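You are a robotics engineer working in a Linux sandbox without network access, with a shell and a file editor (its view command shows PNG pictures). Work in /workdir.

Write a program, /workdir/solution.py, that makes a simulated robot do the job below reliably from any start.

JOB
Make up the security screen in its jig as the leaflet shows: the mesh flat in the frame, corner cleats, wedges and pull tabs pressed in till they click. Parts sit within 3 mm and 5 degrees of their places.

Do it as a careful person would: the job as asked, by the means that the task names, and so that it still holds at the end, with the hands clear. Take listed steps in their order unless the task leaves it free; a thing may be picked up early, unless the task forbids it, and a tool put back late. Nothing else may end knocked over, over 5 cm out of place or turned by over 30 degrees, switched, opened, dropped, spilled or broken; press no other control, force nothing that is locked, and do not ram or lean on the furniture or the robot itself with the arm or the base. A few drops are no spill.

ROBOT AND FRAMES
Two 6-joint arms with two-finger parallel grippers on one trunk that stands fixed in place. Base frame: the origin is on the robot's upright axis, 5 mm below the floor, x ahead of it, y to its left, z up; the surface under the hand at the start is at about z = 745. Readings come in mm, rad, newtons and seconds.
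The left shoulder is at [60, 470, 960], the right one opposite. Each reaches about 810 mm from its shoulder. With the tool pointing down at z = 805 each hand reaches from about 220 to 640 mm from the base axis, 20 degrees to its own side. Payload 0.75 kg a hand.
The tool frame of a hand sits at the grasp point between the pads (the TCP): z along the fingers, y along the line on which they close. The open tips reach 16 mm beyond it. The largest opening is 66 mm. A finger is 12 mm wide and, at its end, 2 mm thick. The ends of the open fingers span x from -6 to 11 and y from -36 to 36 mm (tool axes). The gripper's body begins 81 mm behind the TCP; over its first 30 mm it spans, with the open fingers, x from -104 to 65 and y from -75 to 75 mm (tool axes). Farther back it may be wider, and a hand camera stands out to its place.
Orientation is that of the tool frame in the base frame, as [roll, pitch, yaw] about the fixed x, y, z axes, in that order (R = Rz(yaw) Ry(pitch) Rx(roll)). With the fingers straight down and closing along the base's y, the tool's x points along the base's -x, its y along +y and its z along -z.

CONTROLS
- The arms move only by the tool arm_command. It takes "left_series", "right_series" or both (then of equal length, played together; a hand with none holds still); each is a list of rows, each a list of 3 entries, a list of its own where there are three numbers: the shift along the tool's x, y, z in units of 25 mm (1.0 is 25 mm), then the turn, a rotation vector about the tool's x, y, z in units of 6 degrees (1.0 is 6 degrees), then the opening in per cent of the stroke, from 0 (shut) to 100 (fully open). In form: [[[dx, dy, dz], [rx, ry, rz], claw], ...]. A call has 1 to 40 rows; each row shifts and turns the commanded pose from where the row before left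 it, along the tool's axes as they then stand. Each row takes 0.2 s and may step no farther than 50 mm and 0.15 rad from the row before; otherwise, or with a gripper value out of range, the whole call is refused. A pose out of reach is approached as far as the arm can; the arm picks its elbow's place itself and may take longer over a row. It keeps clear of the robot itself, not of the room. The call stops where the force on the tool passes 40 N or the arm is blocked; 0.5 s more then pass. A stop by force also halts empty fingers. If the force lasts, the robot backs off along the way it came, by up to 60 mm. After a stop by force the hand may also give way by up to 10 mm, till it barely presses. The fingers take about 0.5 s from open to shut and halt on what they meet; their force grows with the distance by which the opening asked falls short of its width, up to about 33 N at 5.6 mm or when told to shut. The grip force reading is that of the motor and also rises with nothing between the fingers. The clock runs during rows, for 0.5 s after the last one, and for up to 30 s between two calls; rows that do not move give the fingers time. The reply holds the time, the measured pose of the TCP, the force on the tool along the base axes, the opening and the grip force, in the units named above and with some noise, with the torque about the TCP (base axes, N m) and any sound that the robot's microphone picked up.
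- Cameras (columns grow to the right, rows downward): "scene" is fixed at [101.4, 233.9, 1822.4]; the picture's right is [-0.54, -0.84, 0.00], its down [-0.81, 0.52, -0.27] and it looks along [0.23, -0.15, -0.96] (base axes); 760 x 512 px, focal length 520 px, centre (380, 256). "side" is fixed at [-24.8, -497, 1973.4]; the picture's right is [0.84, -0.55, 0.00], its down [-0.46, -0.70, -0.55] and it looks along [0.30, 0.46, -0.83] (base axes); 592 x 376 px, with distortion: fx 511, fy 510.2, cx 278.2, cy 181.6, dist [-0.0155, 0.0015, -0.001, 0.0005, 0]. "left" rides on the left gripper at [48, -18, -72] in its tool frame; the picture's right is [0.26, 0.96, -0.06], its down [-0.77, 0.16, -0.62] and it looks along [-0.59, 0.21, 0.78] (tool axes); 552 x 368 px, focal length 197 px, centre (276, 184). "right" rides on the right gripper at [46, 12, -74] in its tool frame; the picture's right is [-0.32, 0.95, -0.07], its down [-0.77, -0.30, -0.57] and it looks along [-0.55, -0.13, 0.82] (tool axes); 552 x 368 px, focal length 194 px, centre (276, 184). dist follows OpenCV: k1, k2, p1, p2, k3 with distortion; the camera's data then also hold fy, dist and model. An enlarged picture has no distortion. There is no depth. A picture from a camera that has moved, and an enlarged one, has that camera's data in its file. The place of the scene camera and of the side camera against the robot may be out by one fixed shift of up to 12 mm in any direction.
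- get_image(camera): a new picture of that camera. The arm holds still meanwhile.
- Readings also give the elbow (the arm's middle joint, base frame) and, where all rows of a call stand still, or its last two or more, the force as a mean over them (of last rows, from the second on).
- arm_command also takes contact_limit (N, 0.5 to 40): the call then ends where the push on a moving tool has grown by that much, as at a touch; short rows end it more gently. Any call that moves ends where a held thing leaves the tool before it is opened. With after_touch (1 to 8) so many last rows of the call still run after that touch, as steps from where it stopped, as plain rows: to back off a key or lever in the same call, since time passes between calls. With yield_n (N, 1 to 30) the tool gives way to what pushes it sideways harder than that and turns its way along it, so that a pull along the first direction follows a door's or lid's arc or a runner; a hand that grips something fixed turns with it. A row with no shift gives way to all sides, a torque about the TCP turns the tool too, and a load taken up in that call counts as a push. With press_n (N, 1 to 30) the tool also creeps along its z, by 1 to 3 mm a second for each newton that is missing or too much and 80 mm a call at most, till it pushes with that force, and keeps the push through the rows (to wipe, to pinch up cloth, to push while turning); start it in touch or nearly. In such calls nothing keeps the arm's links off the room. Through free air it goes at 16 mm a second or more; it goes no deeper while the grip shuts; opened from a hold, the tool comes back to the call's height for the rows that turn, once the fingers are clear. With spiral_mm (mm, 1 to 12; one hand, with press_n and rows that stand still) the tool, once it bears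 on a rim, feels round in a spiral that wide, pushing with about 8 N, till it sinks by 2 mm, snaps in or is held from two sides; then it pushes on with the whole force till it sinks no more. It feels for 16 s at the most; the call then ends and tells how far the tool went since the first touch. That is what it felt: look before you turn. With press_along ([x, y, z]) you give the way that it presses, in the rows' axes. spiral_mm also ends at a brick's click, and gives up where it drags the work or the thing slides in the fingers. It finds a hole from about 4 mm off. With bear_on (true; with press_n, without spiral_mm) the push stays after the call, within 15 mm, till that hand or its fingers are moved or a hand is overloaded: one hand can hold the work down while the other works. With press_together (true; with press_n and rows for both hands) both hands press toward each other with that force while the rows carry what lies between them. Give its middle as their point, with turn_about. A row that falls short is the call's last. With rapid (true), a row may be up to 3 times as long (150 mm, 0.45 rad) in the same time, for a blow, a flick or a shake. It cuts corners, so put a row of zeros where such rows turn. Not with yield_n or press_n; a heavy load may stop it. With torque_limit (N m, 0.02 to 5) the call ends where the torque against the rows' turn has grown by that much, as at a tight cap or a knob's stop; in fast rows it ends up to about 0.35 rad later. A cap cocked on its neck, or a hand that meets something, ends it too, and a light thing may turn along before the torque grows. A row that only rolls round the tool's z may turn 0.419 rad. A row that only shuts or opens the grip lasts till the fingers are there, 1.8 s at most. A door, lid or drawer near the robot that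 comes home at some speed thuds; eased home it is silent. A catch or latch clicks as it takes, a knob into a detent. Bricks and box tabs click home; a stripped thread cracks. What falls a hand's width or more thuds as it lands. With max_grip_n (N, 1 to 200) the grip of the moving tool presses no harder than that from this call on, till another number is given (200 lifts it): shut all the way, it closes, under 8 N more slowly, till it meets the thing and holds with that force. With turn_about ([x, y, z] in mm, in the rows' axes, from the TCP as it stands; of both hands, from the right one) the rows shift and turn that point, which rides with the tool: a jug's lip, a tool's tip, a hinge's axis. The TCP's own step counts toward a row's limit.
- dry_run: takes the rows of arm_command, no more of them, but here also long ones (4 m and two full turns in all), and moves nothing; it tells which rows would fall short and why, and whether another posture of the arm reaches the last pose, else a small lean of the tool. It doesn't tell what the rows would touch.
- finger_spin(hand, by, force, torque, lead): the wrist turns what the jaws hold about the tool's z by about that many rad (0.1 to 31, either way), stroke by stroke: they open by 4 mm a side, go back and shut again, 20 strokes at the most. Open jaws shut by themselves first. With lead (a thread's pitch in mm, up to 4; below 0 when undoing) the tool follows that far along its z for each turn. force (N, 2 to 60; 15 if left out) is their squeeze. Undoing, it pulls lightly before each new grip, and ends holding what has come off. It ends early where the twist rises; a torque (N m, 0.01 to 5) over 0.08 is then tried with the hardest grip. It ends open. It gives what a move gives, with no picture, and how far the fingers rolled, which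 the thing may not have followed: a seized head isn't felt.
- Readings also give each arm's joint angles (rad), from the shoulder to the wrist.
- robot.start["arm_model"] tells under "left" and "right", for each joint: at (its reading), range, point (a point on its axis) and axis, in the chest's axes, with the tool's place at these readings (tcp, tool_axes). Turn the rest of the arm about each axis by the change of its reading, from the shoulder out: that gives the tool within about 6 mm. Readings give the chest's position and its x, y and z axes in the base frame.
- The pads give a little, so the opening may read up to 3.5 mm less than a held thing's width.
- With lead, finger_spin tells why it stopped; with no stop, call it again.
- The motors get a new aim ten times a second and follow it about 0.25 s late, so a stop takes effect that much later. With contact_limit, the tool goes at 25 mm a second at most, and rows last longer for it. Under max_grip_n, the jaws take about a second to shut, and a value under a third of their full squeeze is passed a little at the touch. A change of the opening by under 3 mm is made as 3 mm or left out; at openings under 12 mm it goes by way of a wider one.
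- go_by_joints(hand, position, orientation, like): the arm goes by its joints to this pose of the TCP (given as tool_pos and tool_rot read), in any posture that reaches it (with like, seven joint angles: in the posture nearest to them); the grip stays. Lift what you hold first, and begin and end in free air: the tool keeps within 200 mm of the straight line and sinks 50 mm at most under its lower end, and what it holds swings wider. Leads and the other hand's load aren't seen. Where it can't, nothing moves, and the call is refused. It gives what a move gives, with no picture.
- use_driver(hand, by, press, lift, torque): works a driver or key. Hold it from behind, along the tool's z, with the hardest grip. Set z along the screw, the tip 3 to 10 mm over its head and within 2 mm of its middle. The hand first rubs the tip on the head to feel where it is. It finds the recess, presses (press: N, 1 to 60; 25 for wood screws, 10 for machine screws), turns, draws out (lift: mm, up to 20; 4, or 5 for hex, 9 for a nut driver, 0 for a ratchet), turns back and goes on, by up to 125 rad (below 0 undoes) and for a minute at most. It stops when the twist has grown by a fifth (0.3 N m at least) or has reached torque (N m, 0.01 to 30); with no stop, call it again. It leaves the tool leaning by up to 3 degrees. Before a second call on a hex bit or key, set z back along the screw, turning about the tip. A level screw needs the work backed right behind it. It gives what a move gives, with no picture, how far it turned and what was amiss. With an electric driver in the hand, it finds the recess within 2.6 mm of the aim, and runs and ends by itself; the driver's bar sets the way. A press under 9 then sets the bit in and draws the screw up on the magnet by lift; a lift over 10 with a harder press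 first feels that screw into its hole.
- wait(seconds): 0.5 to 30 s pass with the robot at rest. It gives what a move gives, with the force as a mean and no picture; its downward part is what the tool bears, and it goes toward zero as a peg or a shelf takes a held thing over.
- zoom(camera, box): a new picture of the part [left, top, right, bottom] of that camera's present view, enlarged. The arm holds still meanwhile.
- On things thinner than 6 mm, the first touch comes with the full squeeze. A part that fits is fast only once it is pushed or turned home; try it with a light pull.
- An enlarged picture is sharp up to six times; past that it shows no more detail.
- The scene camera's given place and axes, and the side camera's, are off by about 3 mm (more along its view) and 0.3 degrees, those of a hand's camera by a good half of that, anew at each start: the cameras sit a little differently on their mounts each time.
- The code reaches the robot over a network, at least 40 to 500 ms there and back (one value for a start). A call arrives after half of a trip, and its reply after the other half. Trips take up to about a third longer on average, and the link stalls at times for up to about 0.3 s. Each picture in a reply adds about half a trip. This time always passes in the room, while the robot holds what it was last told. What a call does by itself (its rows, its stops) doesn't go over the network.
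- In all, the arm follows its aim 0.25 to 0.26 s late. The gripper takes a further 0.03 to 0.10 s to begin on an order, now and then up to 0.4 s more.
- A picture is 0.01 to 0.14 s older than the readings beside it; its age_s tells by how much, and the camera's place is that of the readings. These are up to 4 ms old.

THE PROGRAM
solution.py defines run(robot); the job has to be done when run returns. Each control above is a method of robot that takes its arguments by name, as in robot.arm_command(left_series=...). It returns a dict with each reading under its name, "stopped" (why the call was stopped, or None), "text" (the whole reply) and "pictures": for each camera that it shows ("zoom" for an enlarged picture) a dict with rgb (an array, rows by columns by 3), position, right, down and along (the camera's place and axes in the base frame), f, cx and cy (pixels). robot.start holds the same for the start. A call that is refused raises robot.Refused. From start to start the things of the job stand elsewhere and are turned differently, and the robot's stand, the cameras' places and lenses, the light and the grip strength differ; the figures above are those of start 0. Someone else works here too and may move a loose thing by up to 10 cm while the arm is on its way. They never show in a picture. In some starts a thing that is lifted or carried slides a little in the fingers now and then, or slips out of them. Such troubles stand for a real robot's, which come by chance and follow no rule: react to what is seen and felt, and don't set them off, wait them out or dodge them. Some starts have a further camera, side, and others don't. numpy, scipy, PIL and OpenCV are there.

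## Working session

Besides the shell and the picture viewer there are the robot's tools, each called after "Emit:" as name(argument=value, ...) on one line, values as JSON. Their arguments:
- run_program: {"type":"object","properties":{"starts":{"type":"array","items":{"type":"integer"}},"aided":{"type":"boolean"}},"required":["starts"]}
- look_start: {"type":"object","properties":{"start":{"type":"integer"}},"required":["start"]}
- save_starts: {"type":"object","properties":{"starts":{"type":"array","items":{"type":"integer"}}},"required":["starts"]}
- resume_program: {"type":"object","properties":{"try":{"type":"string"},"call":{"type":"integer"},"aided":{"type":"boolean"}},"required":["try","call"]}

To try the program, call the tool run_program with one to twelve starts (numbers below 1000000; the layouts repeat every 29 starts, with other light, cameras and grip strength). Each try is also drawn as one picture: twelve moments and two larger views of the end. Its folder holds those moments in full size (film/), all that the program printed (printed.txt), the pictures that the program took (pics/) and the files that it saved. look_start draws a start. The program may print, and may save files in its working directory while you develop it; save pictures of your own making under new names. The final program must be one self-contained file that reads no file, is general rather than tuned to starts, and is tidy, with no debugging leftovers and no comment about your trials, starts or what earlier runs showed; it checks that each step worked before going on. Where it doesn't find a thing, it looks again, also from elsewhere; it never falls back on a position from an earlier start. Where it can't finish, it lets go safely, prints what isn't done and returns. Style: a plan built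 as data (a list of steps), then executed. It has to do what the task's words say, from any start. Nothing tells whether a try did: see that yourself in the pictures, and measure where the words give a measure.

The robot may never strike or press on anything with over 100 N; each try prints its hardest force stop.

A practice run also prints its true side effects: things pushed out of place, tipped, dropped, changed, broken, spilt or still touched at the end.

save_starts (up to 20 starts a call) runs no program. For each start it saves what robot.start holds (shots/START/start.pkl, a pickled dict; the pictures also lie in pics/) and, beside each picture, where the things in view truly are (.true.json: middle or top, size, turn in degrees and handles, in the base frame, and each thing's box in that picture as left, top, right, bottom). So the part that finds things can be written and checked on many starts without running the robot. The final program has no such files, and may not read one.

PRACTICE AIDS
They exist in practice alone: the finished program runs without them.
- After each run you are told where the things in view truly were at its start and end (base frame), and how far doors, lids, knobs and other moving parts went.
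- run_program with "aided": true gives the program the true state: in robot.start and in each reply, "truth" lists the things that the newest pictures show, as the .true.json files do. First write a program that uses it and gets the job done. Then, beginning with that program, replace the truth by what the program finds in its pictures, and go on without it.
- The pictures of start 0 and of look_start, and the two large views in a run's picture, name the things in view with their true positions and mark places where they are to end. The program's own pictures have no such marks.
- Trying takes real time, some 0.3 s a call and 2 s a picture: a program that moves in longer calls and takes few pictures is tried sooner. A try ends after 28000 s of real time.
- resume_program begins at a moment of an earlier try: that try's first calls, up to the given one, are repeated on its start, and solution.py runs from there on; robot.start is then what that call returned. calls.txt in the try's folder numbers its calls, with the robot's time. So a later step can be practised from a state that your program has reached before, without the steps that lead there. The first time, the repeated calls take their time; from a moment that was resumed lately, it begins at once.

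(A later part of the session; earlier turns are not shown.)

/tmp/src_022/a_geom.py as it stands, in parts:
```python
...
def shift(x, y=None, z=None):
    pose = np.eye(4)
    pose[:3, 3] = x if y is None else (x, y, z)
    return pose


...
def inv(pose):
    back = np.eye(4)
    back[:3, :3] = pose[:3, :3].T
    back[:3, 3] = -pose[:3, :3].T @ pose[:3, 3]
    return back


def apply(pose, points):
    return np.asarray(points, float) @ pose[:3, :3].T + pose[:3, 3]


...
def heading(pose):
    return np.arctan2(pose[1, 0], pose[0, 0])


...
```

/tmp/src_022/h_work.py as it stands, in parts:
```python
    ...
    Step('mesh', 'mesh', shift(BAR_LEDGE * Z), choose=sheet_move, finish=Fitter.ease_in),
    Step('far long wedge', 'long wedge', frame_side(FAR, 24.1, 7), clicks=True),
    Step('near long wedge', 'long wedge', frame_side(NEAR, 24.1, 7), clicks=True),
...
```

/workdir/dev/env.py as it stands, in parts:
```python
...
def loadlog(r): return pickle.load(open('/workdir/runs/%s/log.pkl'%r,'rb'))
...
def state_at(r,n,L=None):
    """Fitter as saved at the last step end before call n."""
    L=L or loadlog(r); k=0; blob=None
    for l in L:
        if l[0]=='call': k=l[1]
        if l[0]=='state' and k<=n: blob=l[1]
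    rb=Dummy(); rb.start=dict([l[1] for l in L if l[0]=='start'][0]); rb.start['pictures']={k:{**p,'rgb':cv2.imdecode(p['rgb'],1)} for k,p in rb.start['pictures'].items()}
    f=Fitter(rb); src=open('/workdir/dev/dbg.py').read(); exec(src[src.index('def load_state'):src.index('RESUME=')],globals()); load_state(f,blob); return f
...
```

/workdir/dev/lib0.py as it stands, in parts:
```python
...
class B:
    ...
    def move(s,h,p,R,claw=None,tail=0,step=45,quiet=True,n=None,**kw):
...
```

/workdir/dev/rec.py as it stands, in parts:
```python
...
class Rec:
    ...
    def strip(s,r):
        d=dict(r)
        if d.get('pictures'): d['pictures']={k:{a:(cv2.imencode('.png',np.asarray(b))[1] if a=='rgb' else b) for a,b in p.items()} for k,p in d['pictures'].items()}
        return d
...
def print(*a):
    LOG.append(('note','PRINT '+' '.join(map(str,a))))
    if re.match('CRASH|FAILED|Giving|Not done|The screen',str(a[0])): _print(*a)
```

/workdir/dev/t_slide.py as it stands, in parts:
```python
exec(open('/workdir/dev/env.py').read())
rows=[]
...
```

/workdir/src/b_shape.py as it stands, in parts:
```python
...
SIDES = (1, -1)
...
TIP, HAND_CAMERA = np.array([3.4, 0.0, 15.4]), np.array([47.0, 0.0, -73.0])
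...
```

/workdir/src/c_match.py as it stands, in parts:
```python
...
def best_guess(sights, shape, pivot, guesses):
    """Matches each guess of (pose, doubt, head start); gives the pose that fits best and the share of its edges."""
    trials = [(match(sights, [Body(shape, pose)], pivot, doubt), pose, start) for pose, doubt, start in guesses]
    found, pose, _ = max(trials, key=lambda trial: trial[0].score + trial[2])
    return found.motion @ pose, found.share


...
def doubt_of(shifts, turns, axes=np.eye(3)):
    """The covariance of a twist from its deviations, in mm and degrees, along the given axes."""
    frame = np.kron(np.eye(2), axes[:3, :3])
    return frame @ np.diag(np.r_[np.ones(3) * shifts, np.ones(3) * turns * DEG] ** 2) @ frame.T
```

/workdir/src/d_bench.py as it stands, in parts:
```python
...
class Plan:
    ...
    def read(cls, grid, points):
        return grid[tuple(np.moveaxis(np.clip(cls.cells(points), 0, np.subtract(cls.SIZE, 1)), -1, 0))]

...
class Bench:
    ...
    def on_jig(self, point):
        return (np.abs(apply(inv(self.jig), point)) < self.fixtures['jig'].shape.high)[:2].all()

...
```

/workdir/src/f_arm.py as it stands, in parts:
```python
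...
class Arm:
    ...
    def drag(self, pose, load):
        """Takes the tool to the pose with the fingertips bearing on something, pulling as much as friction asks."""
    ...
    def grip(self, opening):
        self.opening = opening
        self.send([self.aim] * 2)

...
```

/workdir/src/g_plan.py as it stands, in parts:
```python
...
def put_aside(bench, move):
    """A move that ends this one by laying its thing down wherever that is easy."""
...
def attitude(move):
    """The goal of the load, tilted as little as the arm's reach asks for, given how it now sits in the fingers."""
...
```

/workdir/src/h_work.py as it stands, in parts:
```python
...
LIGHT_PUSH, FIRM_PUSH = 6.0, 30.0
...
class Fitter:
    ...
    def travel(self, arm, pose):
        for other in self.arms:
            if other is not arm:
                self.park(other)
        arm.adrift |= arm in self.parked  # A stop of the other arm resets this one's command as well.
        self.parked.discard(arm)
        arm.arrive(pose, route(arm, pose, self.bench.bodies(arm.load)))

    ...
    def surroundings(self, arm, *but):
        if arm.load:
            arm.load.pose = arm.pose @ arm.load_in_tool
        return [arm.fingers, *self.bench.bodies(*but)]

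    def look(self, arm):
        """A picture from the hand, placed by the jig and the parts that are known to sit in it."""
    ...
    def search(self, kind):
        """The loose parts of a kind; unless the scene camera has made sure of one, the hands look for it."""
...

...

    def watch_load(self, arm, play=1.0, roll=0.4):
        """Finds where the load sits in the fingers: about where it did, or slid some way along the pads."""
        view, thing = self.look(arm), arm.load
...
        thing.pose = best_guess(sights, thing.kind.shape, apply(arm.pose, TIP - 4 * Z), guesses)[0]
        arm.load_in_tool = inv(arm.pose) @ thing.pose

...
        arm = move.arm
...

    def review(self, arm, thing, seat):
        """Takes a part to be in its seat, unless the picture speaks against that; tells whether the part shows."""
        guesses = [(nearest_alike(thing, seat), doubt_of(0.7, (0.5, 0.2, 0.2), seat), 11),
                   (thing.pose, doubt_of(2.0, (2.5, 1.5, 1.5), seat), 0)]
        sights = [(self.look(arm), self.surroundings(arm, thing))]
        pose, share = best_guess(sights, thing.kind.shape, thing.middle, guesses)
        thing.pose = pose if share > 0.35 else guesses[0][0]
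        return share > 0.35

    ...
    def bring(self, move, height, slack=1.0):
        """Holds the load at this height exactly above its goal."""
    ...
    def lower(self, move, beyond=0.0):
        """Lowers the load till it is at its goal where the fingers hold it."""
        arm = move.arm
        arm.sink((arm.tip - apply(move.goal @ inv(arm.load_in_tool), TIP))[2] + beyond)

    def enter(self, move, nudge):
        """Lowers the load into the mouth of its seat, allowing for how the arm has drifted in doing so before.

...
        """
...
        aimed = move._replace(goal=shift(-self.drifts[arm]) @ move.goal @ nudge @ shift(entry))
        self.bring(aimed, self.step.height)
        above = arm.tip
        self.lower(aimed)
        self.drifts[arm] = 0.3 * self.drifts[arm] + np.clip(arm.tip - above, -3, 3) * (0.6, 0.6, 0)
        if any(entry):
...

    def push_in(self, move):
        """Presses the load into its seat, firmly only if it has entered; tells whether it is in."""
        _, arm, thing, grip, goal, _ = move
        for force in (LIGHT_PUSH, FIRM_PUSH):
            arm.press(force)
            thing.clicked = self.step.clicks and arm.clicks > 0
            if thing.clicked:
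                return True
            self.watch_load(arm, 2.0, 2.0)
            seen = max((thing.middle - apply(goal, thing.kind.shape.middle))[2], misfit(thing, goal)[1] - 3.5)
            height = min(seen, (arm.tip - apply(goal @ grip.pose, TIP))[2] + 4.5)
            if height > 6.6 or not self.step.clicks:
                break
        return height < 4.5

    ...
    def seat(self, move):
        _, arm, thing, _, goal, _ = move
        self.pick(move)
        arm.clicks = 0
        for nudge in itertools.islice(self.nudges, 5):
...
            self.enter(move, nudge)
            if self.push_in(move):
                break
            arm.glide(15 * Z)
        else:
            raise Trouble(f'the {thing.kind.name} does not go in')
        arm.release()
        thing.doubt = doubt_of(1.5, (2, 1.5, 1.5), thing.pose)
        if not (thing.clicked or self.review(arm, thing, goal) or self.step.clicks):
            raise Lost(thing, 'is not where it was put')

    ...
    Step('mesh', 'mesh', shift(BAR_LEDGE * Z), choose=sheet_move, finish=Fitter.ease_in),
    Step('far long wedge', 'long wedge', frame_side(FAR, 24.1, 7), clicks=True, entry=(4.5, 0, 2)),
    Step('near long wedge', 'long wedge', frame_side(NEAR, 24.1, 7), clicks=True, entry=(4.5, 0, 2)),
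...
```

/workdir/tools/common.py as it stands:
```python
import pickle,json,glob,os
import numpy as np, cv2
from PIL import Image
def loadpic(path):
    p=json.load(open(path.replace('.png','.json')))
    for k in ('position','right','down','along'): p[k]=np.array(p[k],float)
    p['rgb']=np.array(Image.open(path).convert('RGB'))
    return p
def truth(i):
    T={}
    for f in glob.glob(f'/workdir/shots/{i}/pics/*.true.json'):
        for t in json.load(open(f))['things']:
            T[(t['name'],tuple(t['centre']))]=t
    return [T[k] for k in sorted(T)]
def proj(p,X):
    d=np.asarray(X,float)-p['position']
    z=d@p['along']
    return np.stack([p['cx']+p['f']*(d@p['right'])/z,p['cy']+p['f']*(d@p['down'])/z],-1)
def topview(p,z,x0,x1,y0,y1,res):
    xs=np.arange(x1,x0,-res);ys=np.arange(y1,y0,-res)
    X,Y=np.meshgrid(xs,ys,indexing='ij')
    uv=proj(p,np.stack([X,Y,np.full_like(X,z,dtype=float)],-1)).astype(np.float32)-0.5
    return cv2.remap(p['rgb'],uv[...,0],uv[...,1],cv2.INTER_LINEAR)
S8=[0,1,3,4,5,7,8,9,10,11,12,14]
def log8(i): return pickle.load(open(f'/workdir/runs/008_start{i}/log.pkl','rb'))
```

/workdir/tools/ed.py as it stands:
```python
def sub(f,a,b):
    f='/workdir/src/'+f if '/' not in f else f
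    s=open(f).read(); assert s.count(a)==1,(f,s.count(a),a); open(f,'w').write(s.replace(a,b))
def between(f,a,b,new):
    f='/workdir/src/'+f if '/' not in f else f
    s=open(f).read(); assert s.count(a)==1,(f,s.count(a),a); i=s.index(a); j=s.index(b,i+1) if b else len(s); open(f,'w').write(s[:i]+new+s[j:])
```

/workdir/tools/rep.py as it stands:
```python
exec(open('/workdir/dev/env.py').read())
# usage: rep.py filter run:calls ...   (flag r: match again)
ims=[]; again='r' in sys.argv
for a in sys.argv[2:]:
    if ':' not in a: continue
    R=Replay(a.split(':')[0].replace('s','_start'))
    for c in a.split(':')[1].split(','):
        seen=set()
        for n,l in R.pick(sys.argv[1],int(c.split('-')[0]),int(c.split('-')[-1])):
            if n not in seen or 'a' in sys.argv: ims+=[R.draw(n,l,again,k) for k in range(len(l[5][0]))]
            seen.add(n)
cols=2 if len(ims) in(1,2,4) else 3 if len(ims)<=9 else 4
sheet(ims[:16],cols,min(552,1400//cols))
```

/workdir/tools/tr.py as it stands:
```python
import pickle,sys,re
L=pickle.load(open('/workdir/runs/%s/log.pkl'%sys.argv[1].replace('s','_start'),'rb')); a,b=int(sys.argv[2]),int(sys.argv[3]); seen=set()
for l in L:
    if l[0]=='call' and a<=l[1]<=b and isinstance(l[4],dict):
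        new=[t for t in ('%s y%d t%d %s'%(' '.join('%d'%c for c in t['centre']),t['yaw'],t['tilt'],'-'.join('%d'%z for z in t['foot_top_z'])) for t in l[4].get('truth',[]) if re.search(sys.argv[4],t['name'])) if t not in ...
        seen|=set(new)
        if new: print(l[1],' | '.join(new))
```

```bash
cd /workdir && python3 - <<'E'
exec(open('tools/ed.py').read())
between('h_work.py','    def watch_load(','    def review(','''    def hard_to_see(self, thing):
        """Against the frame's many lines, the ends of a wedge can't be made out."""
        return 'wedge' in thing.kind.name and self.bench.on_jig(thing.middle)

    def watch_load(self, arm, play=1.0, roll=0.4):
        """Finds where the load sits in the fingers: about where it did, or slid some way along the pads."""
        view, thing = self.look(arm), arm.load
        sights, plain = [(view, self.surroundings(arm, thing))], not self.hard_to_see(thing)
        slide = play if plain else 0.1
        little = doubt_of((0.3 * slide, 0.1 * play, 0.3 * slide), (roll, 0.5 * slide, 0.15 * play), arm.pose)
        guesses = [(thing.pose, little, 7)] + plain * [(thing.pose, little + doubt_of((4, 0, 3), (1, 8, 0), arm.pose), 0)]
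        thing.pose = best_guess(sights, thing.kind.shape, apply(arm.pose, TIP - 4 * Z), guesses)[0]
        arm.load_in_tool = inv(arm.pose) @ thing.pose

    def show_load(self, move):
        """Looks at the load against the bare table."""
        arm = move.arm
        self.travel(arm, shift(40 * Z) @ put_aside(self.bench, move).goal @ inv(arm.load_in_tool))
        self.watch_load(arm, 4.0, 3.0)

''')
between('h_work.py','    def enter(','    def push_in(','''    def enter(self, move, nudge):
        """Lowers the load into the mouth of its seat, allowing for how the arm has drifted in doing so before.

        A wedge goes in with the end nearer to the fingers first, and is slid till that end butts on its neighbour.
        """
        arm, way = move.arm, SIDES[int(apply(move.grip.pose, TIP)[0] > 0)]
        entry = np.multiply(self.step.entry, (way, 1, 1))
        aimed = move._replace(goal=shift(-self.drifts[arm]) @ move.goal @ nudge @ shift(entry))
        self.bring(aimed, self.step.height - entry[2] * bool(entry[0]))
        above = arm.tip
        self.lower(aimed)
        self.drifts[arm] = 0.3 * self.drifts[arm] + np.clip(arm.tip - above, -3, 3) * (0.6, 0.6, 0)
        if any(entry):
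            arm.drag(attitude(move) @ nudge @ shift(-0.7 * entry[0] * X) @ inv(arm.load_in_tool), LIGHT_PUSH)

''')
sub('h_work.py','''        for nudge in itertools.islice(self.nudges, 5):
            self.enter(move, nudge)''','''        for nudge in itertools.islice(self.nudges, 5):
            if self.hard_to_see(thing):
                self.show_load(move)
            self.enter(move, nudge)''')
s=open('src/h_work.py').read(); s=s.replace("24.1, 7), clicks=True)","24.1, 7), clicks=True, entry=(4.5, 0, 2))"); open('src/h_work.py','w').write(s)
sub('h_work.py',"self.step.height - entry[2] * bool(entry[0]))","self.step.height)")
E
python3 tools/show.py 024_start59 180 345 n | grep -v "watch_load\|press" | cut -c1-150;  python3 tools/show.py 024_start59 195 235 nc | cut -c1-150
```

```text
187    lower [ 1.3  1.3  1.5 -0.1 -0.4  0.2]
206    lower [ 0.3  1.2  1.4 -0.  -0.2  0.4]
234    lower [ 1.5  2.8  1.2  0.2 -0.3  0.1]
248    lower [ 0.1  0.9  1.2  0.3 -0.3 -0. ]
276    lower [ 2.4  2.9  1.   0.6 -0.5 -0.1]
286    review True [-0.   1.7  8.2 -6.9 -7.3  0.6] TRUE d[-4  1  0] tilt 11 vs 10
286    seat right cost 0.2 at [ 0.  16.9  3.7] z [20.  0.] off [-0.   1.7  8.2 -6.9 -7.3  0.6] click False
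295    pick w 33.2 in hand [-0.3 -0.1  0.1  0.5  1.  -0.1]
316    lower [ 2.   2.1  1.4  0.5 -0.2  0. ]
343    lower [ 0.8  1.9  0.7  0.5 -0.4 -0.5]
195 arrive.arrive.follow r 9 379.1 [525.8, -94.3, 805.1] F [1.3, 0.9, 1.2] w 33.2
196    watch_load TRUE d[-5  0  0] tilt 0 vs 0
197 arrive.arrive.follow r 5 381.6 [525.9, -93.7, 789.5] F [1.5, -0.1, 1.5] w 33.2
198 arrive.arrive.follow r 6 383.5 [526.9, -94.9, 789.7] F [0.0, 1.0, 1.7] w 33.2
199 arrive.arrive.follow r 6 385.4 [525.2, -95.2, 788.8] F [1.5, 1.0, 1.6] w 33.2
200 arrive.arrive.follow r 6 387.3 [525.2, -94.7, 788.3] F [-0.6, -0.6, 2.2] w 33.2
201    watch_load TRUE d[-4  0  0] tilt 1 vs 0
202 arrive.arrive.follow r 6 390.1 [525.6, -94.8, 787.6] F [-2.3, -2.4, 1.4] w 33.2
203    watch_load TRUE d[-4  1  0] tilt 0 vs 0
204 glide.glide.follow r 2 392.1 [526.4, -93.7, 778.2] F [-1.6, -2.1, 3.8] w 33.2
205 new.lower.sink r 1 393.0 [526.0, -93.8, 777.2] F [-6.3, -6.6, 5.4] w 33.2
206 new.lower.sink r 1 393.9 [526.1, -93.7, 777.2] F [-7.4, -6.1, 6.6] w 33.2
206    lower [ 0.3  1.2  1.4 -0.  -0.2  0.4]
207 enter.drag.follow r 1 394.9 [526.7, -92.8, 776.8] F [-7.6, -6.7, 8.9] w 33.2
208 enter.drag.follow r 1 395.8 [525.6, -90.1, 774.2] F [-4.6, -6.2, 6.2] w 33.2
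209 enter.drag.follow r 1 396.6 [525.4, -90.0, 773.6] F [-5.4, -4.7, 8.5] w 33.2
210 push_in.new.press r 2 397.8 [525.6, -89.9, 773.4] F [3.0, 1.2, 15.6] w 33.2
211 push_in.new.press r 3 399.1 [525.4, -89.9, 773.5] F [-6.2, -5.4, 7.8] w 33.2
211    press 6.0 False
212    watch_load TRUE d[-4  0 -1] tilt 3 vs 3
213 glide.glide.follow r 3 401.2 [525.0, -90.2, 783.9] F [4.2, 3.5, -3.4] w 33.2
214 arrive.arrive.follow r 9 403.7 [527.1, -96.9, 808.1] F [1.2, 0.5, 1.0] w 33.2
215    watch_load TRUE d[-4  0  0] tilt 1 vs 0
216 arrive.arrive.follow r 5 406.2 [527.6, -95.4, 789.9] F [1.0, 0.6, 2.3] w 33.2
217 arrive.arrive.follow r 6 408.1 [527.0, -96.2, 787.9] F [-0.9, -1.6, 2.8] w 33.2
218    watch_load TRUE d[-4  0  0] tilt 1 vs 0
219 arrive.arrive.follow r 6 411.0 [527.1, -95.3, 789.8] F [2.0, 1.0, 1.5] w 33.2
220 arrive.arrive.follow r 6 413.2 [527.9, -96.4, 787.7] F [1.4, 0.1, 1.5] w 33.2
221 arrive.arrive.follow r 6 415.1 [526.9, -96.5, 789.9] F [0.7, 0.3, 1.7] w 33.2
222 arrive.arrive.follow r 6 417.1 [526.4, -96.6, 789.2] F [-0.4, 0.0, 1.3] w 33.2
223 arrive.arrive.follow r 6 419.0 [526.2, -95.1, 790.0] F [1.1, -0.9, 2.4] w 33.2
224    watch_load TRUE d[-4  0 -1] tilt 0 vs 0
225 arrive.arrive.follow r 6 421.9 [526.4, -95.8, 789.2] F [0.8, -0.4, 1.3] w 33.2
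226    watch_load TRUE d[-4  1  0] tilt 0 vs 0
227 arrive.arrive.follow r 6 424.6 [526.5, -96.5, 788.7] F [0.7, 0.4, 1.8] w 33.2
228 arrive.arrive.follow r 6 426.5 [527.4, -94.3, 790.2] F [0.5, 1.1, 1.3] w 33.2
229 arrive.arrive.follow r 6 428.4 [528.2, -95.6, 789.5] F [1.8, 0.6, 1.2] w 33.2
230 arrive.arrive.follow r 6 430.3 [526.6, -95.0, 787.8] F [-2.6, -4.3, 2.0] w 33.2
231    watch_load TRUE d[-4  0  0] tilt 1 vs 0
232 glide.glide.follow r 2 432.3 [527.6, -93.9, 778.8] F [-1.1, -1.5, 4.8] w 33.2
233 new.lower.sink r 1 433.2 [528.0, -93.2, 778.3] F [-0.5, 0.0, 3.4] w 33.2
234 new.lower.sink r 1 434.1 [528.2, -92.9, 777.4] F [-6.6, -6.0, 6.4] w 33.2
234    lower [ 1.5  2.8  1.2  0.2 -0.3  0.1]
235 enter.drag.follow r 1 435.2 [528.5, -92.6, 777.3] F [-5.3, -5.7, 8.7] w 33.2
```

```bash
cd /workdir && python3 tools/rep.py 'watch_load|review' 024s59:203,212,286 024s64:185-200 && python3 tools/show.py 024_start64 141 300 n | grep -v "watch_load\|press" | cut -c1-150; python3 tools/tr.py 024s59 120 215 bar | tail -8 | cut -c1-260;  python3 tools/tr.py 024s64 140 200 bar | tail -3 | cut -c1-260
```

```text
141    review True [ 0.8  0.2 -0.7 -0.1 -0.  -0.2] TRUE d[-2 -2  0] tilt 0 vs 0
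141    seat left cost 0.0 at [ 0.  19.3  2. ] z [0. 0.] off [ 0.8  0.2 -0.7 -0.1 -0.  -0.2] click False
141 STEP 3 right short bar
144    survey sb1.6[458 347 749]
154    pick w 39.8 in hand [ -6.5  -3.2  -6.9 -14.2  -0.    0.2]
164    lower [ 0.1  2.1 -0.  -9.5  0.1 -0.1]
202    lower [ -0.3   1.9  -0.4 -15.7   0.1  -0.2]
224    lower [  0.1   2.8  -1.3 -15.4   0.   -0.1]
240    lower [ -0.2   2.1  -0.2 -15.6  -0.3  -0.1]
262    lower [  0.5   2.    0.6 -15.7  -0.2  -0.3]
276   ! seat the short bar does not go in
276 PRINT right short bar: the short bar does not go in
282    lower [-0.5  1.4  0.   0.3 -0.2 -0. ]
289    survey sb1.8[565 326 750]
300    pick w 38.5 in hand [ 0.3  0.1  0.8 -0.3 -0.2 -0.2]
201 532 -92 777 y5 t1 770-784
202 533 -92 777 y5 t0 770-784
204 534 -91 768 y5 t0 761-775
205 534 -91 767 y6 t1 759-775
207 534 -90 766 y5 t1 758-775
208 533 -88 764 y5 t3 753-775
213 533 -88 774 y5 t4 762-785
214 534 -95 797 y5 t1 790-804
198 516 -34 787 y5 t16 775-800
199 516 -33 786 y5 t16 773-799
200 514 -34 788 y5 t16 775-801
```

View /tmp/a.png

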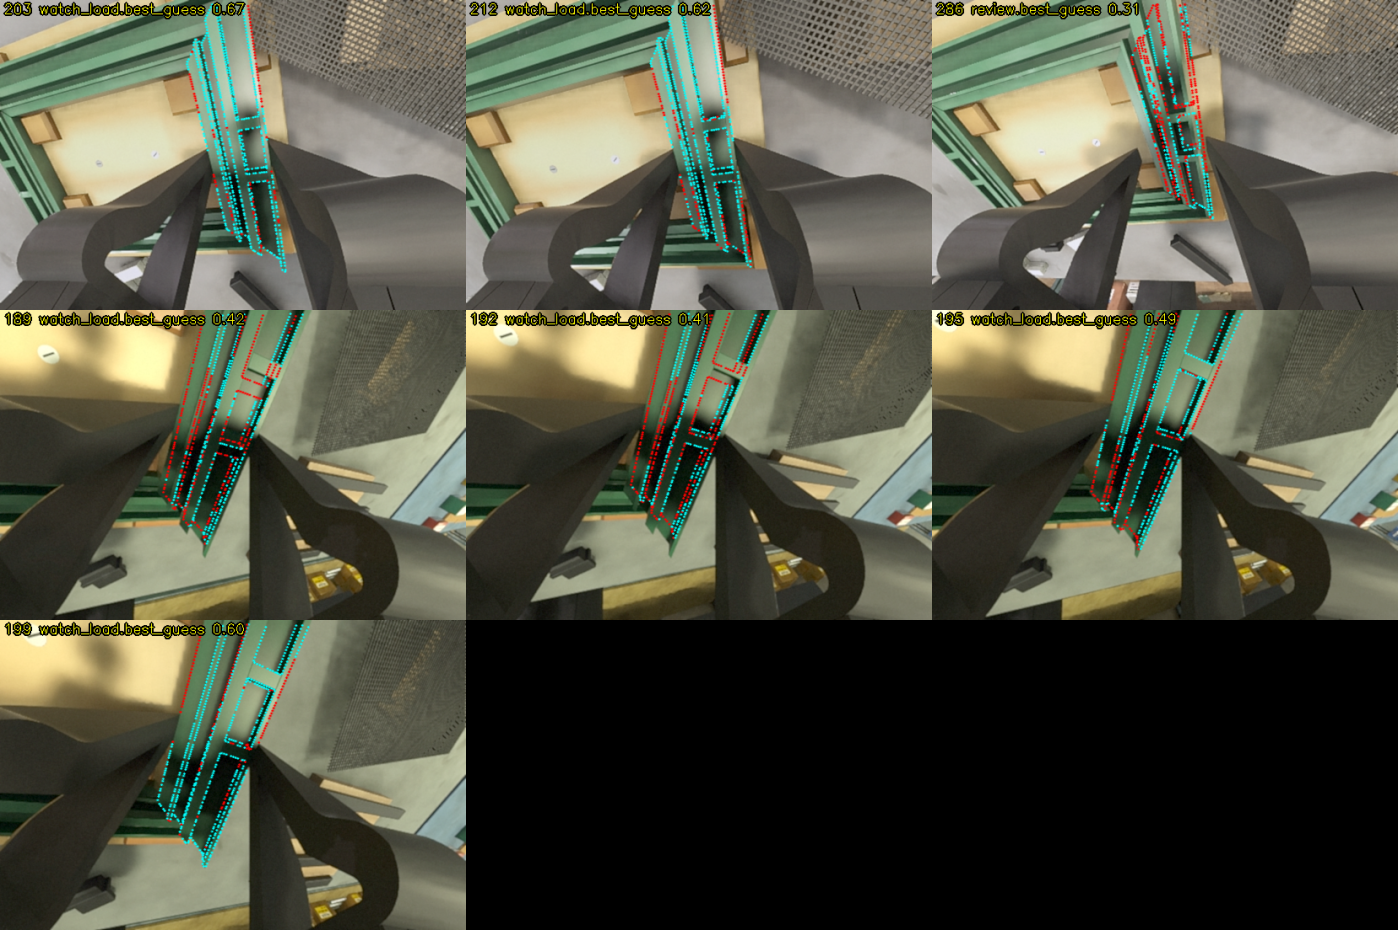

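```bash
cd /workdir && cat > tools/onjig.py <<'E'
exec(open('/workdir/dev/env.py').read())
# onjig.py 024s59 regex calls...
r=sys.argv[1].replace('s','_start'); L=loadlog(r); b=state_at(r,9999,L).bench
TR={l[1]:l[4].get('truth') for l in L if l[0]=='call' and isinstance(l[4],dict) and l[4].get('truth')}
J=[t for T in TR.values() for t in T if 'jig' in t['name']]
bars=[[t for t in T if 'bar' in t['name']] for T in TR.values()]; bars=[B for B in bars if len(B)==4][-1]
off=np.mean([t['centre'] for t in bars],0)-apply(b.jig,(0,0,7*b.scale)); print('scale %.3f'%b.scale,'off',off,'jig yaw %.1f'%np.degrees(heading(b.jig)))
for n in map(int,sys.argv[3:]):
    n=min(TR,key=lambda k:abs(k-n))
    print(n,' '.join('%s%s y%s t%d'%(''.join(w[0] for w in t['name'].split()),apply(inv(b.jig),t['centre']-off).round().astype(int),t.get('yaw',t.get('turn')),t['tilt']) for t in TR[n] if re.search(sys.argv[2],t['name'])))
E
python3 tools/onjig.py 024s59 bar 123 187 208 235 276 286 343 420 450 470 507; python3 tools/show.py 024_start59 343 510 n | grep -v "watch_load\|press" | cut -c1-150;python3 tools/show.py 024_start64 144 156 ncm | cut -c1-150
```

```text
scale 0.938 off [-4.52  1.56 -0.83] jig yaw -84.9
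123 lfb[ 1 69  7] y95.0 t0 sfb[-97   0   7] y-175.0 t0 lfb[  2 -68   7] y-85.0 t0 sfb[-273 -125   -4] y-73.0 t0
187 lfb[ 1 69  7] y95.0 t0 sfb[-97   0   7] y-175.0 t0 lfb[  1 -69   7] y-85.0 t0 sfb[99  1 15] y5.0 t1
208 lfb[ 1 69  7] y95.0 t0 sfb[-97   0   7] y-175.0 t0 lfb[  0 -68   7] y-85.0 t0 sfb[97 -1 12] y5.0 t3
235 lfb[ 1 69  7] y95.0 t0 sfb[-97   0   7] y-175.0 t0 lfb[  0 -68   7] y-85.0 t0 sfb[99  1 15] y5.0 t1
276 lfb[ 1 69  7] y95.0 t0 sfb[-97   0   7] y-175.0 t0 lfb[  0 -68   7] y-85.0 t0 sfb[99  1 14] y5.0 t1
286 lfb[ 1 69  7] y95.0 t0 sfb[-97   0   7] y-175.0 t0 lfb[  0 -68   7] y-85.0 t0 sfb[95  0 16] y6.0 t11
343 lfb[ 1 69  7] y95.0 t0 sfb[-97   0   7] y-175.0 t0 lfb[  0 -68   7] y-85.0 t0 sfb[99 -1 14] y5.0 t1
420 lfb[ 0 69  7] y95.0 t0 sfb[-97   0   7] y-175.0 t0 lfb[  0 -68   7] y-85.0 t0 sfb[99 -2 26] y5.0 t10
450 lfb[ 0 69  7] y95.0 t0 sfb[-97   0   7] y-175.0 t0 lfb[  0 -68   7] y-85.0 t0 sfb[ 50 -74  20] y-90.0 t0
470 lfb[ 0 69  7] y95.0 t0 sfb[-97   0   7] y-175.0 t0 lfb[  0 -68   7] y-85.0 t0 sfb[ 50 -74  20] y-90.0 t0
507 lfb[ 0 69  7] y95.0 t0 sfb[-97   0   7] y-175.0 t0 lfb[  0 -68   7] y-85.0 t0 sfb[97 -1  7] y5.0 t0
343    lower [ 0.8  1.9  0.7  0.5 -0.4 -0.5]
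370    lower [ 1.   0.9  1.5  0.3 -0.3 -0. ]
394    lower [ 2.2  2.5  1.6  1.3 -0.3  0.1]
413    lower [ 0.9  1.   2.6  6.  -0.3  0.3]
420   ! seat the short bar does not go in
420 PRINT right short bar: the short bar does not go in
427    lower [-1.1  0.2  0.1 -0.3 -0.1 -0.1]
445    survey sb1.5[460 -49 773]
448    inspect [ 57.5 -91.4  14.5   1.9   1.6  57.7]
454    touch 1.6
460    haul right cost 0.2 at [ 0.8 -4.6  3.6] z [  3. -20.] to [ 614.2 -204.3  768.7]
462    inspect [ 58.3 -92.   14.6   2.4   1.2  57.8]
468    touch 1.5
475    haul right cost 0.2 at [ 0.8 -4.6  3.6] z [  3. -20.] to [ 629.7 -233.4  768.8]
485    pick w 33.5 in hand [ 0.5  0.4  1.3  2.   0.7 -0.5]
497    lower [ 0.3  1.3  0.4 -0.3 -0.1 -0.1]
507    review True [-0.4  0.3 -0.5  0.1  0.   0. ] TRUE d[-5  0  0] tilt 0 vs 0
507    seat right cost 1.6 at [ 0.  16.9  4.6] z [10.  6.] off [-0.4  0.3 -0.5  0.1  0.   0. ] click False
507 STEP 4 far left cleat
510    survey c1.8[331 174 749] c1.8[355 439 749] c1.8[386  39 749] c1.5[330 255 749]
144    candidates.examine 0.77/309 [ 0.4  4.7 -0.   0.   0.3 -1.5]
144    candidates.examine 0.34/138 [-0.5 -1.6  0.   0.   0.1 -1.5]
144    survey sb1.6[458 347 749]
146 arrive.arrive.follow l 30 296.2 [445.0, 321.4, 809.0] F [0.8, -1.7, 2.4] w 49.5
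147    refind.learn 0.81/321 [ 0.  -0.7  0.1  0.1 -0.5  0.1]
148 arrive.arrive.follow l 4 298.5 [452.9, 321.4, 785.6] F [0.7, -0.9, 2.7] w 49.5
149 arrive.arrive.follow l 4 300.2 [450.9, 322.2, 784.1] F [1.4, -1.1, 2.3] w 49.5
150    refind.learn 0.73/300 [-0.1  0.2 -0.1  0.  -0.1 -0. ]
151 glide.glide.follow l 4 302.7 [454.7, 321.8, 767.3] F [-7.0, 4.2, 7.8] w 49.8
152 new.pick.grip l 2 304.7 [455.1, 321.5, 767.1] F [-6.5, 1.6, 6.3] w 40.0
153 glide.glide.follow l 4 306.4 [454.0, 320.4, 801.2] F [5.6, -3.4, -5.3] w 39.8
154    watch_load.best_guess 0.45/174 [-1.1 -0.9 -0.9  0.6  0.4  0.6]
154    watch_load.best_guess 0.47/181 [ 1.3 -6.5 -6.6  0.   0.6  0.2]
154    watch_load TRUE d[-5  5  5] tilt 1 vs 14
154    pick w 39.8 in hand [ -6.5  -3.2  -6.9 -14.2  -0.    0.2]
155 arrive.arrive.follow l 19 312.1 [494.7, -26.3, 814.6] F [-3.6, 5.2, 0.5] w 39.8
156    look.learn 0.61/155 [ 0.5 -1.  -0.2 -0.2  0.  -0. ]
156    watch_load.best_guess 0.50/182 [ 0.2 -0.  -0.2  0.3 -0.6  0.3]
156    watch_load.best_guess 0.51/188 [ 1.6  0.1 -0.3  0.3 -0.1  0.1]
156    watch_load TRUE d[ 2 -1  6] tilt 4 vs 9
```

```bash
cd /workdir && cat > tools/notes.py <<'E'
import pickle,sys,glob,os
for r in glob.glob('/workdir/runs/%s_start*/log.pkl'%sys.argv[1]):
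    o=r.replace('log.pkl','notes.txt')
    if os.path.exists(o): continue
    n=0; ti=''; out=[]
    for l in pickle.load(open(r,'rb')):
        if l[0]=='call': n=l[1]
        if l[0]=='note':
            if l[1].startswith('STEP'): ti=l[1].split()[1]
            out.append('%s s%s %d %s'%(r.split('start')[1].split('/')[0],ti,n,l[1].strip()))
    open(o,'w').write('\n'.join(out)+'\n')
E
python3 tools/notes.py 024; python3 - <<'E'
import re,glob
for f in sorted(glob.glob('/workdir/runs/024*/notes.txt')):
    for l in open(f):
        m=re.search(r' (seat) (\w+) cost ([\d.]+).* z \[(.*?)\]',l)
        if m:
            z=[abs(float(x)) for x in m[4].split()]
            if min(z)>3 or (z[1]>3 and int(l.split()[1][1:]) in (0,1,2,3,9,10,11,12)) or float(m[3])>3: print(l.strip()[:150])
E
grep -h -B3 "missed" runs/024*/notes.txt | grep -v "PRINT\|! seat\|! relay\|--" | cut -c1-170
```

```text
58 s3 206 seat left cost 1.5 at [ 0.  18.   4.7] z [10. -6.] off [-0.2  0.4 -0.  -0.2 -0.   0. ] click False
59 s0 66 seat left cost 4.1 at [35.7 16.9  8.7] z [-28. -13.] off [-0.4 -0.4 -0.   0.2  0.   0. ] click False
59 s1 92 seat left cost 2.5 at [-18.8  16.9   6.1] z [10. 11.] off [ 0.1  0.5 -0.3 -0.1 -0.  -0. ] click False
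59 s3 507 seat right cost 1.6 at [ 0.  16.9  4.6] z [10.  6.] off [-0.4  0.3 -0.5  0.1  0.   0. ] click False
59 s9 923 seat left cost 3.0 at [-51.6   0.   10.7] z [28.  6.] off [ 0.1  0.1  0.5  5.3 -0.4  0.4] click True
60 s3 162 seat left cost 2.2 at [-14.2  18.3   6.8] z [35. -5.] off [-0.7  0.7  0.2 -0.   0.  -0. ] click False
62 s0 114 seat left cost 3.7 at [37.2 17.6  8.2] z [-35.  -9.] off [ 0.5 -0.2  0.3  0.2 -0.1  0. ] click False
62 s9 618 seat right cost 3.8 at [-53.8   0.   11.5] z [35. -6.] off [-0. -0.  0.  0.  0.  0.] click False
62 s10 720 seat left cost 8.1 at [53.8 -0.1  9.4] z [  0. -14.] off [ 0.5 -0.  -3.2  0.3 -0.5 -0.5] click True
64 s13 1012 seat left cost 6.8 at [ 0.  -2.6 20.4] z [  0. -52.] off [ 0.9 -0.5 -1.   5.3 -1.3 -0.5] click True
65 s0 141 seat right cost 6.1 at [-55.4  19.2   9.3] z [ 28. -13.] off [-0.4 -0.1 -0.3 -0.1 -0.   0.1] click False
65 s1 192 seat left cost 2.3 at [ 0.  19.2  7.4] z [20. 10.] off [ 0.1 -0.6  0.4  0.1 -0.   0. ] click False
65 s9 639 seat right cost 5.5 at [-58.6   0.   12.5] z [41. -5.] off [ 0.6 -1.1  0.4 -0.1  0.   0.1] click False
65 s9 715 seat right cost 4.3 at [-58.6   0.   11.7] z [ 28. -12.] off [ 0.3  0.7 -3.5 -9.9  1.3  0.6] click True
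66 s1 144 seat left cost 1.8 at [-20.9  18.8   5.7] z [20.  6.] off [0.2 0.1 0.5 0.1 0.  0.1] click False
68 s4 289 seat left cost 3.7 at [32.5  7.6 12.3] z [-35.  11.] off [-0.4 -0.2 -0.   0.1  0.  -0.1] click False
68 s10 635 seat right cost 7.5 at [ 0.   1.2 10.5] z [-20. -13.] off [-1.8  1.   2.3  3.5 -0.9 -1.1] click True
68 s12 695 seat right cost 3.2 at [-24.6   0.   11.6] z [35. -6.] off [-1.   1.4  5.6 -0.  -1.3  0. ] click False
70 s1 93 seat left cost 2.0 at [ 0.  18.6  5.5] z [ 0. 11.] off [-0.3  0.2 -0.4 -0.3  0.   0.1] click False
70 s9 505 seat right cost 3.8 at [-56.7   0.   10.7] z [ 20. -13.] off [-0.3 -3.1  0.9  0.   0.   0.1] click False
70 s9 604 seat left cost 2.3 at [56.7  0.  10.7] z [-20.  -7.] off [-0.2 -0.9  1.1 -0.1 -0.  -0.1] click False
70 s9 694 seat left cost 2.3 at [56.7  0.  10.7] z [-20.  -7.] off [-3.7 -1.1  5.7 -2.9  1.   0. ] click False
70 s9 728 seat left cost 2.3 at [56.7  0.  10.7] z [-20.  -7.] off [ 0.7 -2.   4.8 -2.3 -1.6  0.3] click False
70 s10 914 seat left cost 7.4 at [ 0.  -0.2  9.7] z [  0. -14.] off [ 3.2  1.   2.1 -2.7 -0.1  0.1] click True
71 s0 79 seat left cost 3.9 at [20.7 18.6  9.7] z [-35. -12.] off [-0.5 -0.3  0.2  0.3 -0.   0. ] click False
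71 s5 298 seat right cost 2.7 at [ 8.  25.9 10.7] z [ 14. -10.] off [-0.7  0.4 -0.2 -0.2  0.  -0.1] click False
71 s9 580 seat right cost 5.2 at [-56.9   0.   12.3] z [41. -5.] off [ 1.2 -1.1 -1.  -6.  -0.5  0.5] click True
71 s10 785 seat left cost 7.0 at [56.9  1.1 10.9] z [-20. -13.] off [-0.5 -0.2  0.2  0.5  0.4 -0.5] click True
58 s13 1047 seat left cost 0.0 at [ 0.  0. 16.] z [0. 0.] off [ 0.5 -0.3  0.8 -1.2 -3.9 -0.4] click True
58 s14 1047 STEP 14 right pull tab
58 s14 1049 survey t1.7[285 -77 749]/91
58 s14 1056 ! pick the tab was missed by the fingers
62 s13 969 seat left cost 0.5 at [ 0.  -2.3 18.6] z [  0. -57.] off [ 0.2 -0.4 -0.2 -0.2 -0.5 -1.5] click True
62 s14 969 STEP 14 right pull tab
62 s14 971 survey t1.3[312 202 749]/87
62 s14 983 ! pick the tab was missed by the fingers
64 s1 89 seat left cost 0.7 at [ 0.  19.3  4.9] z [35.  0.] off [ 0.8 -0.2 -0.4 -0.2 -0.   0. ] click False
64 s2 89 STEP 2 left short bar
64 s2 93 survey sb1.6[460 347 750] sb1.5[415 338 749]
64 s2 102 ! pick the short bar was missed by the fingers
64 s12 887 press 30.0 True
64 s13 888 STEP 13 left pull tab
64 s13 892 survey t1.4[315  88 749]/88 t1.3[331   3 749]/88
64 s13 905 ! pick the tab was missed by the fingers
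64 s13 921 survey t1.4[315  88 749]/88 t1.2[331   3 749]/88
64 s13 934 ! pick the tab was missed by the fingers
65 s13 915 lower [ 3.6  1.4  1.4 -0.3  0.2  0.5]
65 s13 932 survey t1.1[356 -73 749]/91 t1.2[361  -5 749]/92
65 s13 932 rescue left cost 5.7 at [ 0.  -4.2 15.6] z [ -0. -65.] to [372.4   5.9 750.3]
65 s13 940 ! pick the tab was missed by the fingers
65 s13 1003 seat left cost 1.6 at [ 0.  -2.6 20.3] z [  0. -52.] off [ 1.2 -0.9 -2.1  0.4 -1.  -0.7] click True
65 s14 1003 STEP 14 right pull tab
65 s14 1017 survey t1.0[356 -74 749]/91
65 s14 1046 ! pick the tab was missed by the fingers
70 s9 725 watch_load TRUE d[ 6 -6 -3] tilt 90 vs 2
70 s9 728 review True [ 0.7 -2.   4.8 -2.3 -1.6  0.3] TRUE d[ 6 -7 -3] tilt 90 vs 3
70 s9 728 seat left cost 2.3 at [56.7  0.  10.7] z [-20.  -7.] off [ 0.7 -2.   4.8 -2.3 -1.6  0.3] click False
70 s9 734 ! pick the long wedge was missed by the fingers
```

```bash
cd /workdir && for a in "58 1052 1057" "62 979 984" "64 901 906" "64 931 935" "65 937 941" "65 1043 1047"; do set -- $a; python3 tools/show.py 024_start$1 $2 $3 cm | grep -v "arrive" | cut -c1-110; done; python3 tools/tr.py 024s64 898 906 tab | cut -c1-100;  python3 tools/rep.py 'refind' 024s58:1050-1056 024s62:972-983 024s64:893-905,922-934 024s65:933-940,1036-1046
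```

```text
1052    refind.learn 0.56/53 [ 0.9  0.3 -0.7 -0.2  0.6 -0.2]
1054    look.learn 0.59/61 [ 0.2 -0.3 -0.2  0.  -0.  -0.1]
1054    refind.learn 0.59/68 [ 0.2  0.2 -0.2 -0.2 -0.2  0.2]
1055 glide.glide.follow r 3 1758.8 [289.7, -69.0, 761.1] F [1.0, 0.7, 2.6] w 40.0
1056 new.pick.grip r 2 1760.1 [289.4, -69.5, 760.8] F [0.2, -0.6, 4.2] w 30.4
1057 free_hands.release.follow r 2 1761.2 [289.4, -69.4, 760.8] F [1.7, 1.5, 7.8] w 38.9
981 glide.glide.follow l 4 1565.8 [315.2, 211.4, 761.7] F [-1.1, 1.0, 2.7] w 39.4
982 new.pick.sink l 1 1566.6 [315.2, 211.4, 760.1] F [-2.1, 2.6, 5.2] w 39.4
983 new.pick.grip l 2 1567.8 [315.4, 211.9, 760.2] F [-2.2, 3.7, 3.2] w 30.3
984 free_hands.release.follow l 2 1568.8 [316.6, 212.4, 760.2] F [-2.2, 4.6, 3.6] w 38.1
902 glide.glide.follow l 3 1711.5 [325.9, -14.4, 785.2] F [-3.1, 12.7, 3.5] w 41.8
903 new.pick.sink l 1 1712.6 [326.1, -14.6, 782.6] F [-2.6, 10.8, 2.0] w 41.8
904 new.pick.sink l 1 1713.8 [326.4, -15.4, 780.9] F [-1.0, 3.8, 2.2] w 41.8
905 new.pick.grip l 2 1715.3 [326.8, -15.7, 779.0] F [0.6, -4.1, -0.1] w 0.0
906 free_hands.release.follow l 2 1716.6 [326.8, -16.6, 778.7] F [-1.8, 6.6, 2.3] w 8.0
931 glide.glide.follow l 2 1768.6 [325.5, -12.1, 782.9] F [-3.5, 12.5, 3.3] w 42.0
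932 new.pick.sink l 1 1769.7 [325.8, -12.8, 781.0] F [-2.9, 9.4, 2.7] w 42.0
933 new.pick.sink l 1 1770.8 [325.5, -12.5, 778.1] F [-3.8, 12.0, 3.5] w 42.0
934 new.pick.grip l 2 1772.3 [325.5, -12.5, 778.1] F [-3.2, 9.0, 1.6] w 0.0
935 free_hands.release.follow l 2 1773.6 [325.6, -12.7, 777.9] F [-3.5, 8.9, 1.5] w 8.0
938    look.learn 0.50/93 [-1.3 -0.1  0.6  0.   0.1  0.1]
938    refind.learn 0.60/57 [ 0.5 -0.2 -0.3  0.1 -0.3 -0.2]
939 glide.glide.follow r 4 1859.5 [359.3, -71.4, 755.5] F [1.5, 0.0, 5.8] w 42.2
940 new.pick.grip r 2 1861.0 [359.5, -72.7, 755.3] F [1.9, 0.7, 8.7] w 33.1
941 free_hands.release.follow r 2 1862.4 [359.2, -71.4, 755.5] F [0.7, 0.5, 3.2] w 41.0
1043 glide.glide.follow r 4 2114.7 [358.7, -72.2, 756.3] F [-2.2, -3.5, 6.6] w 41.0
1044 new.pick.sink r 1 2115.8 [358.8, -72.1, 756.3] F [-1.5, -2.5, 7.3] w 41.0
1045 new.pick.sink r 1 2116.9 [358.8, -72.0, 756.3] F [-2.9, -4.3, 10.1] w 40.7
1046 new.pick.grip r 2 2118.5 [359.1, -70.0, 756.0] F [0.2, -0.3, 8.5] w 33.1
1047 free_hands.release.follow r 2 2119.8 [359.3, -71.6, 756.0] F [-1.5, -4.2, 7.7] w 40.7
898 311 85 748 y40 t90 741-756 | 327 0 748 y-53 t90 741-756
```

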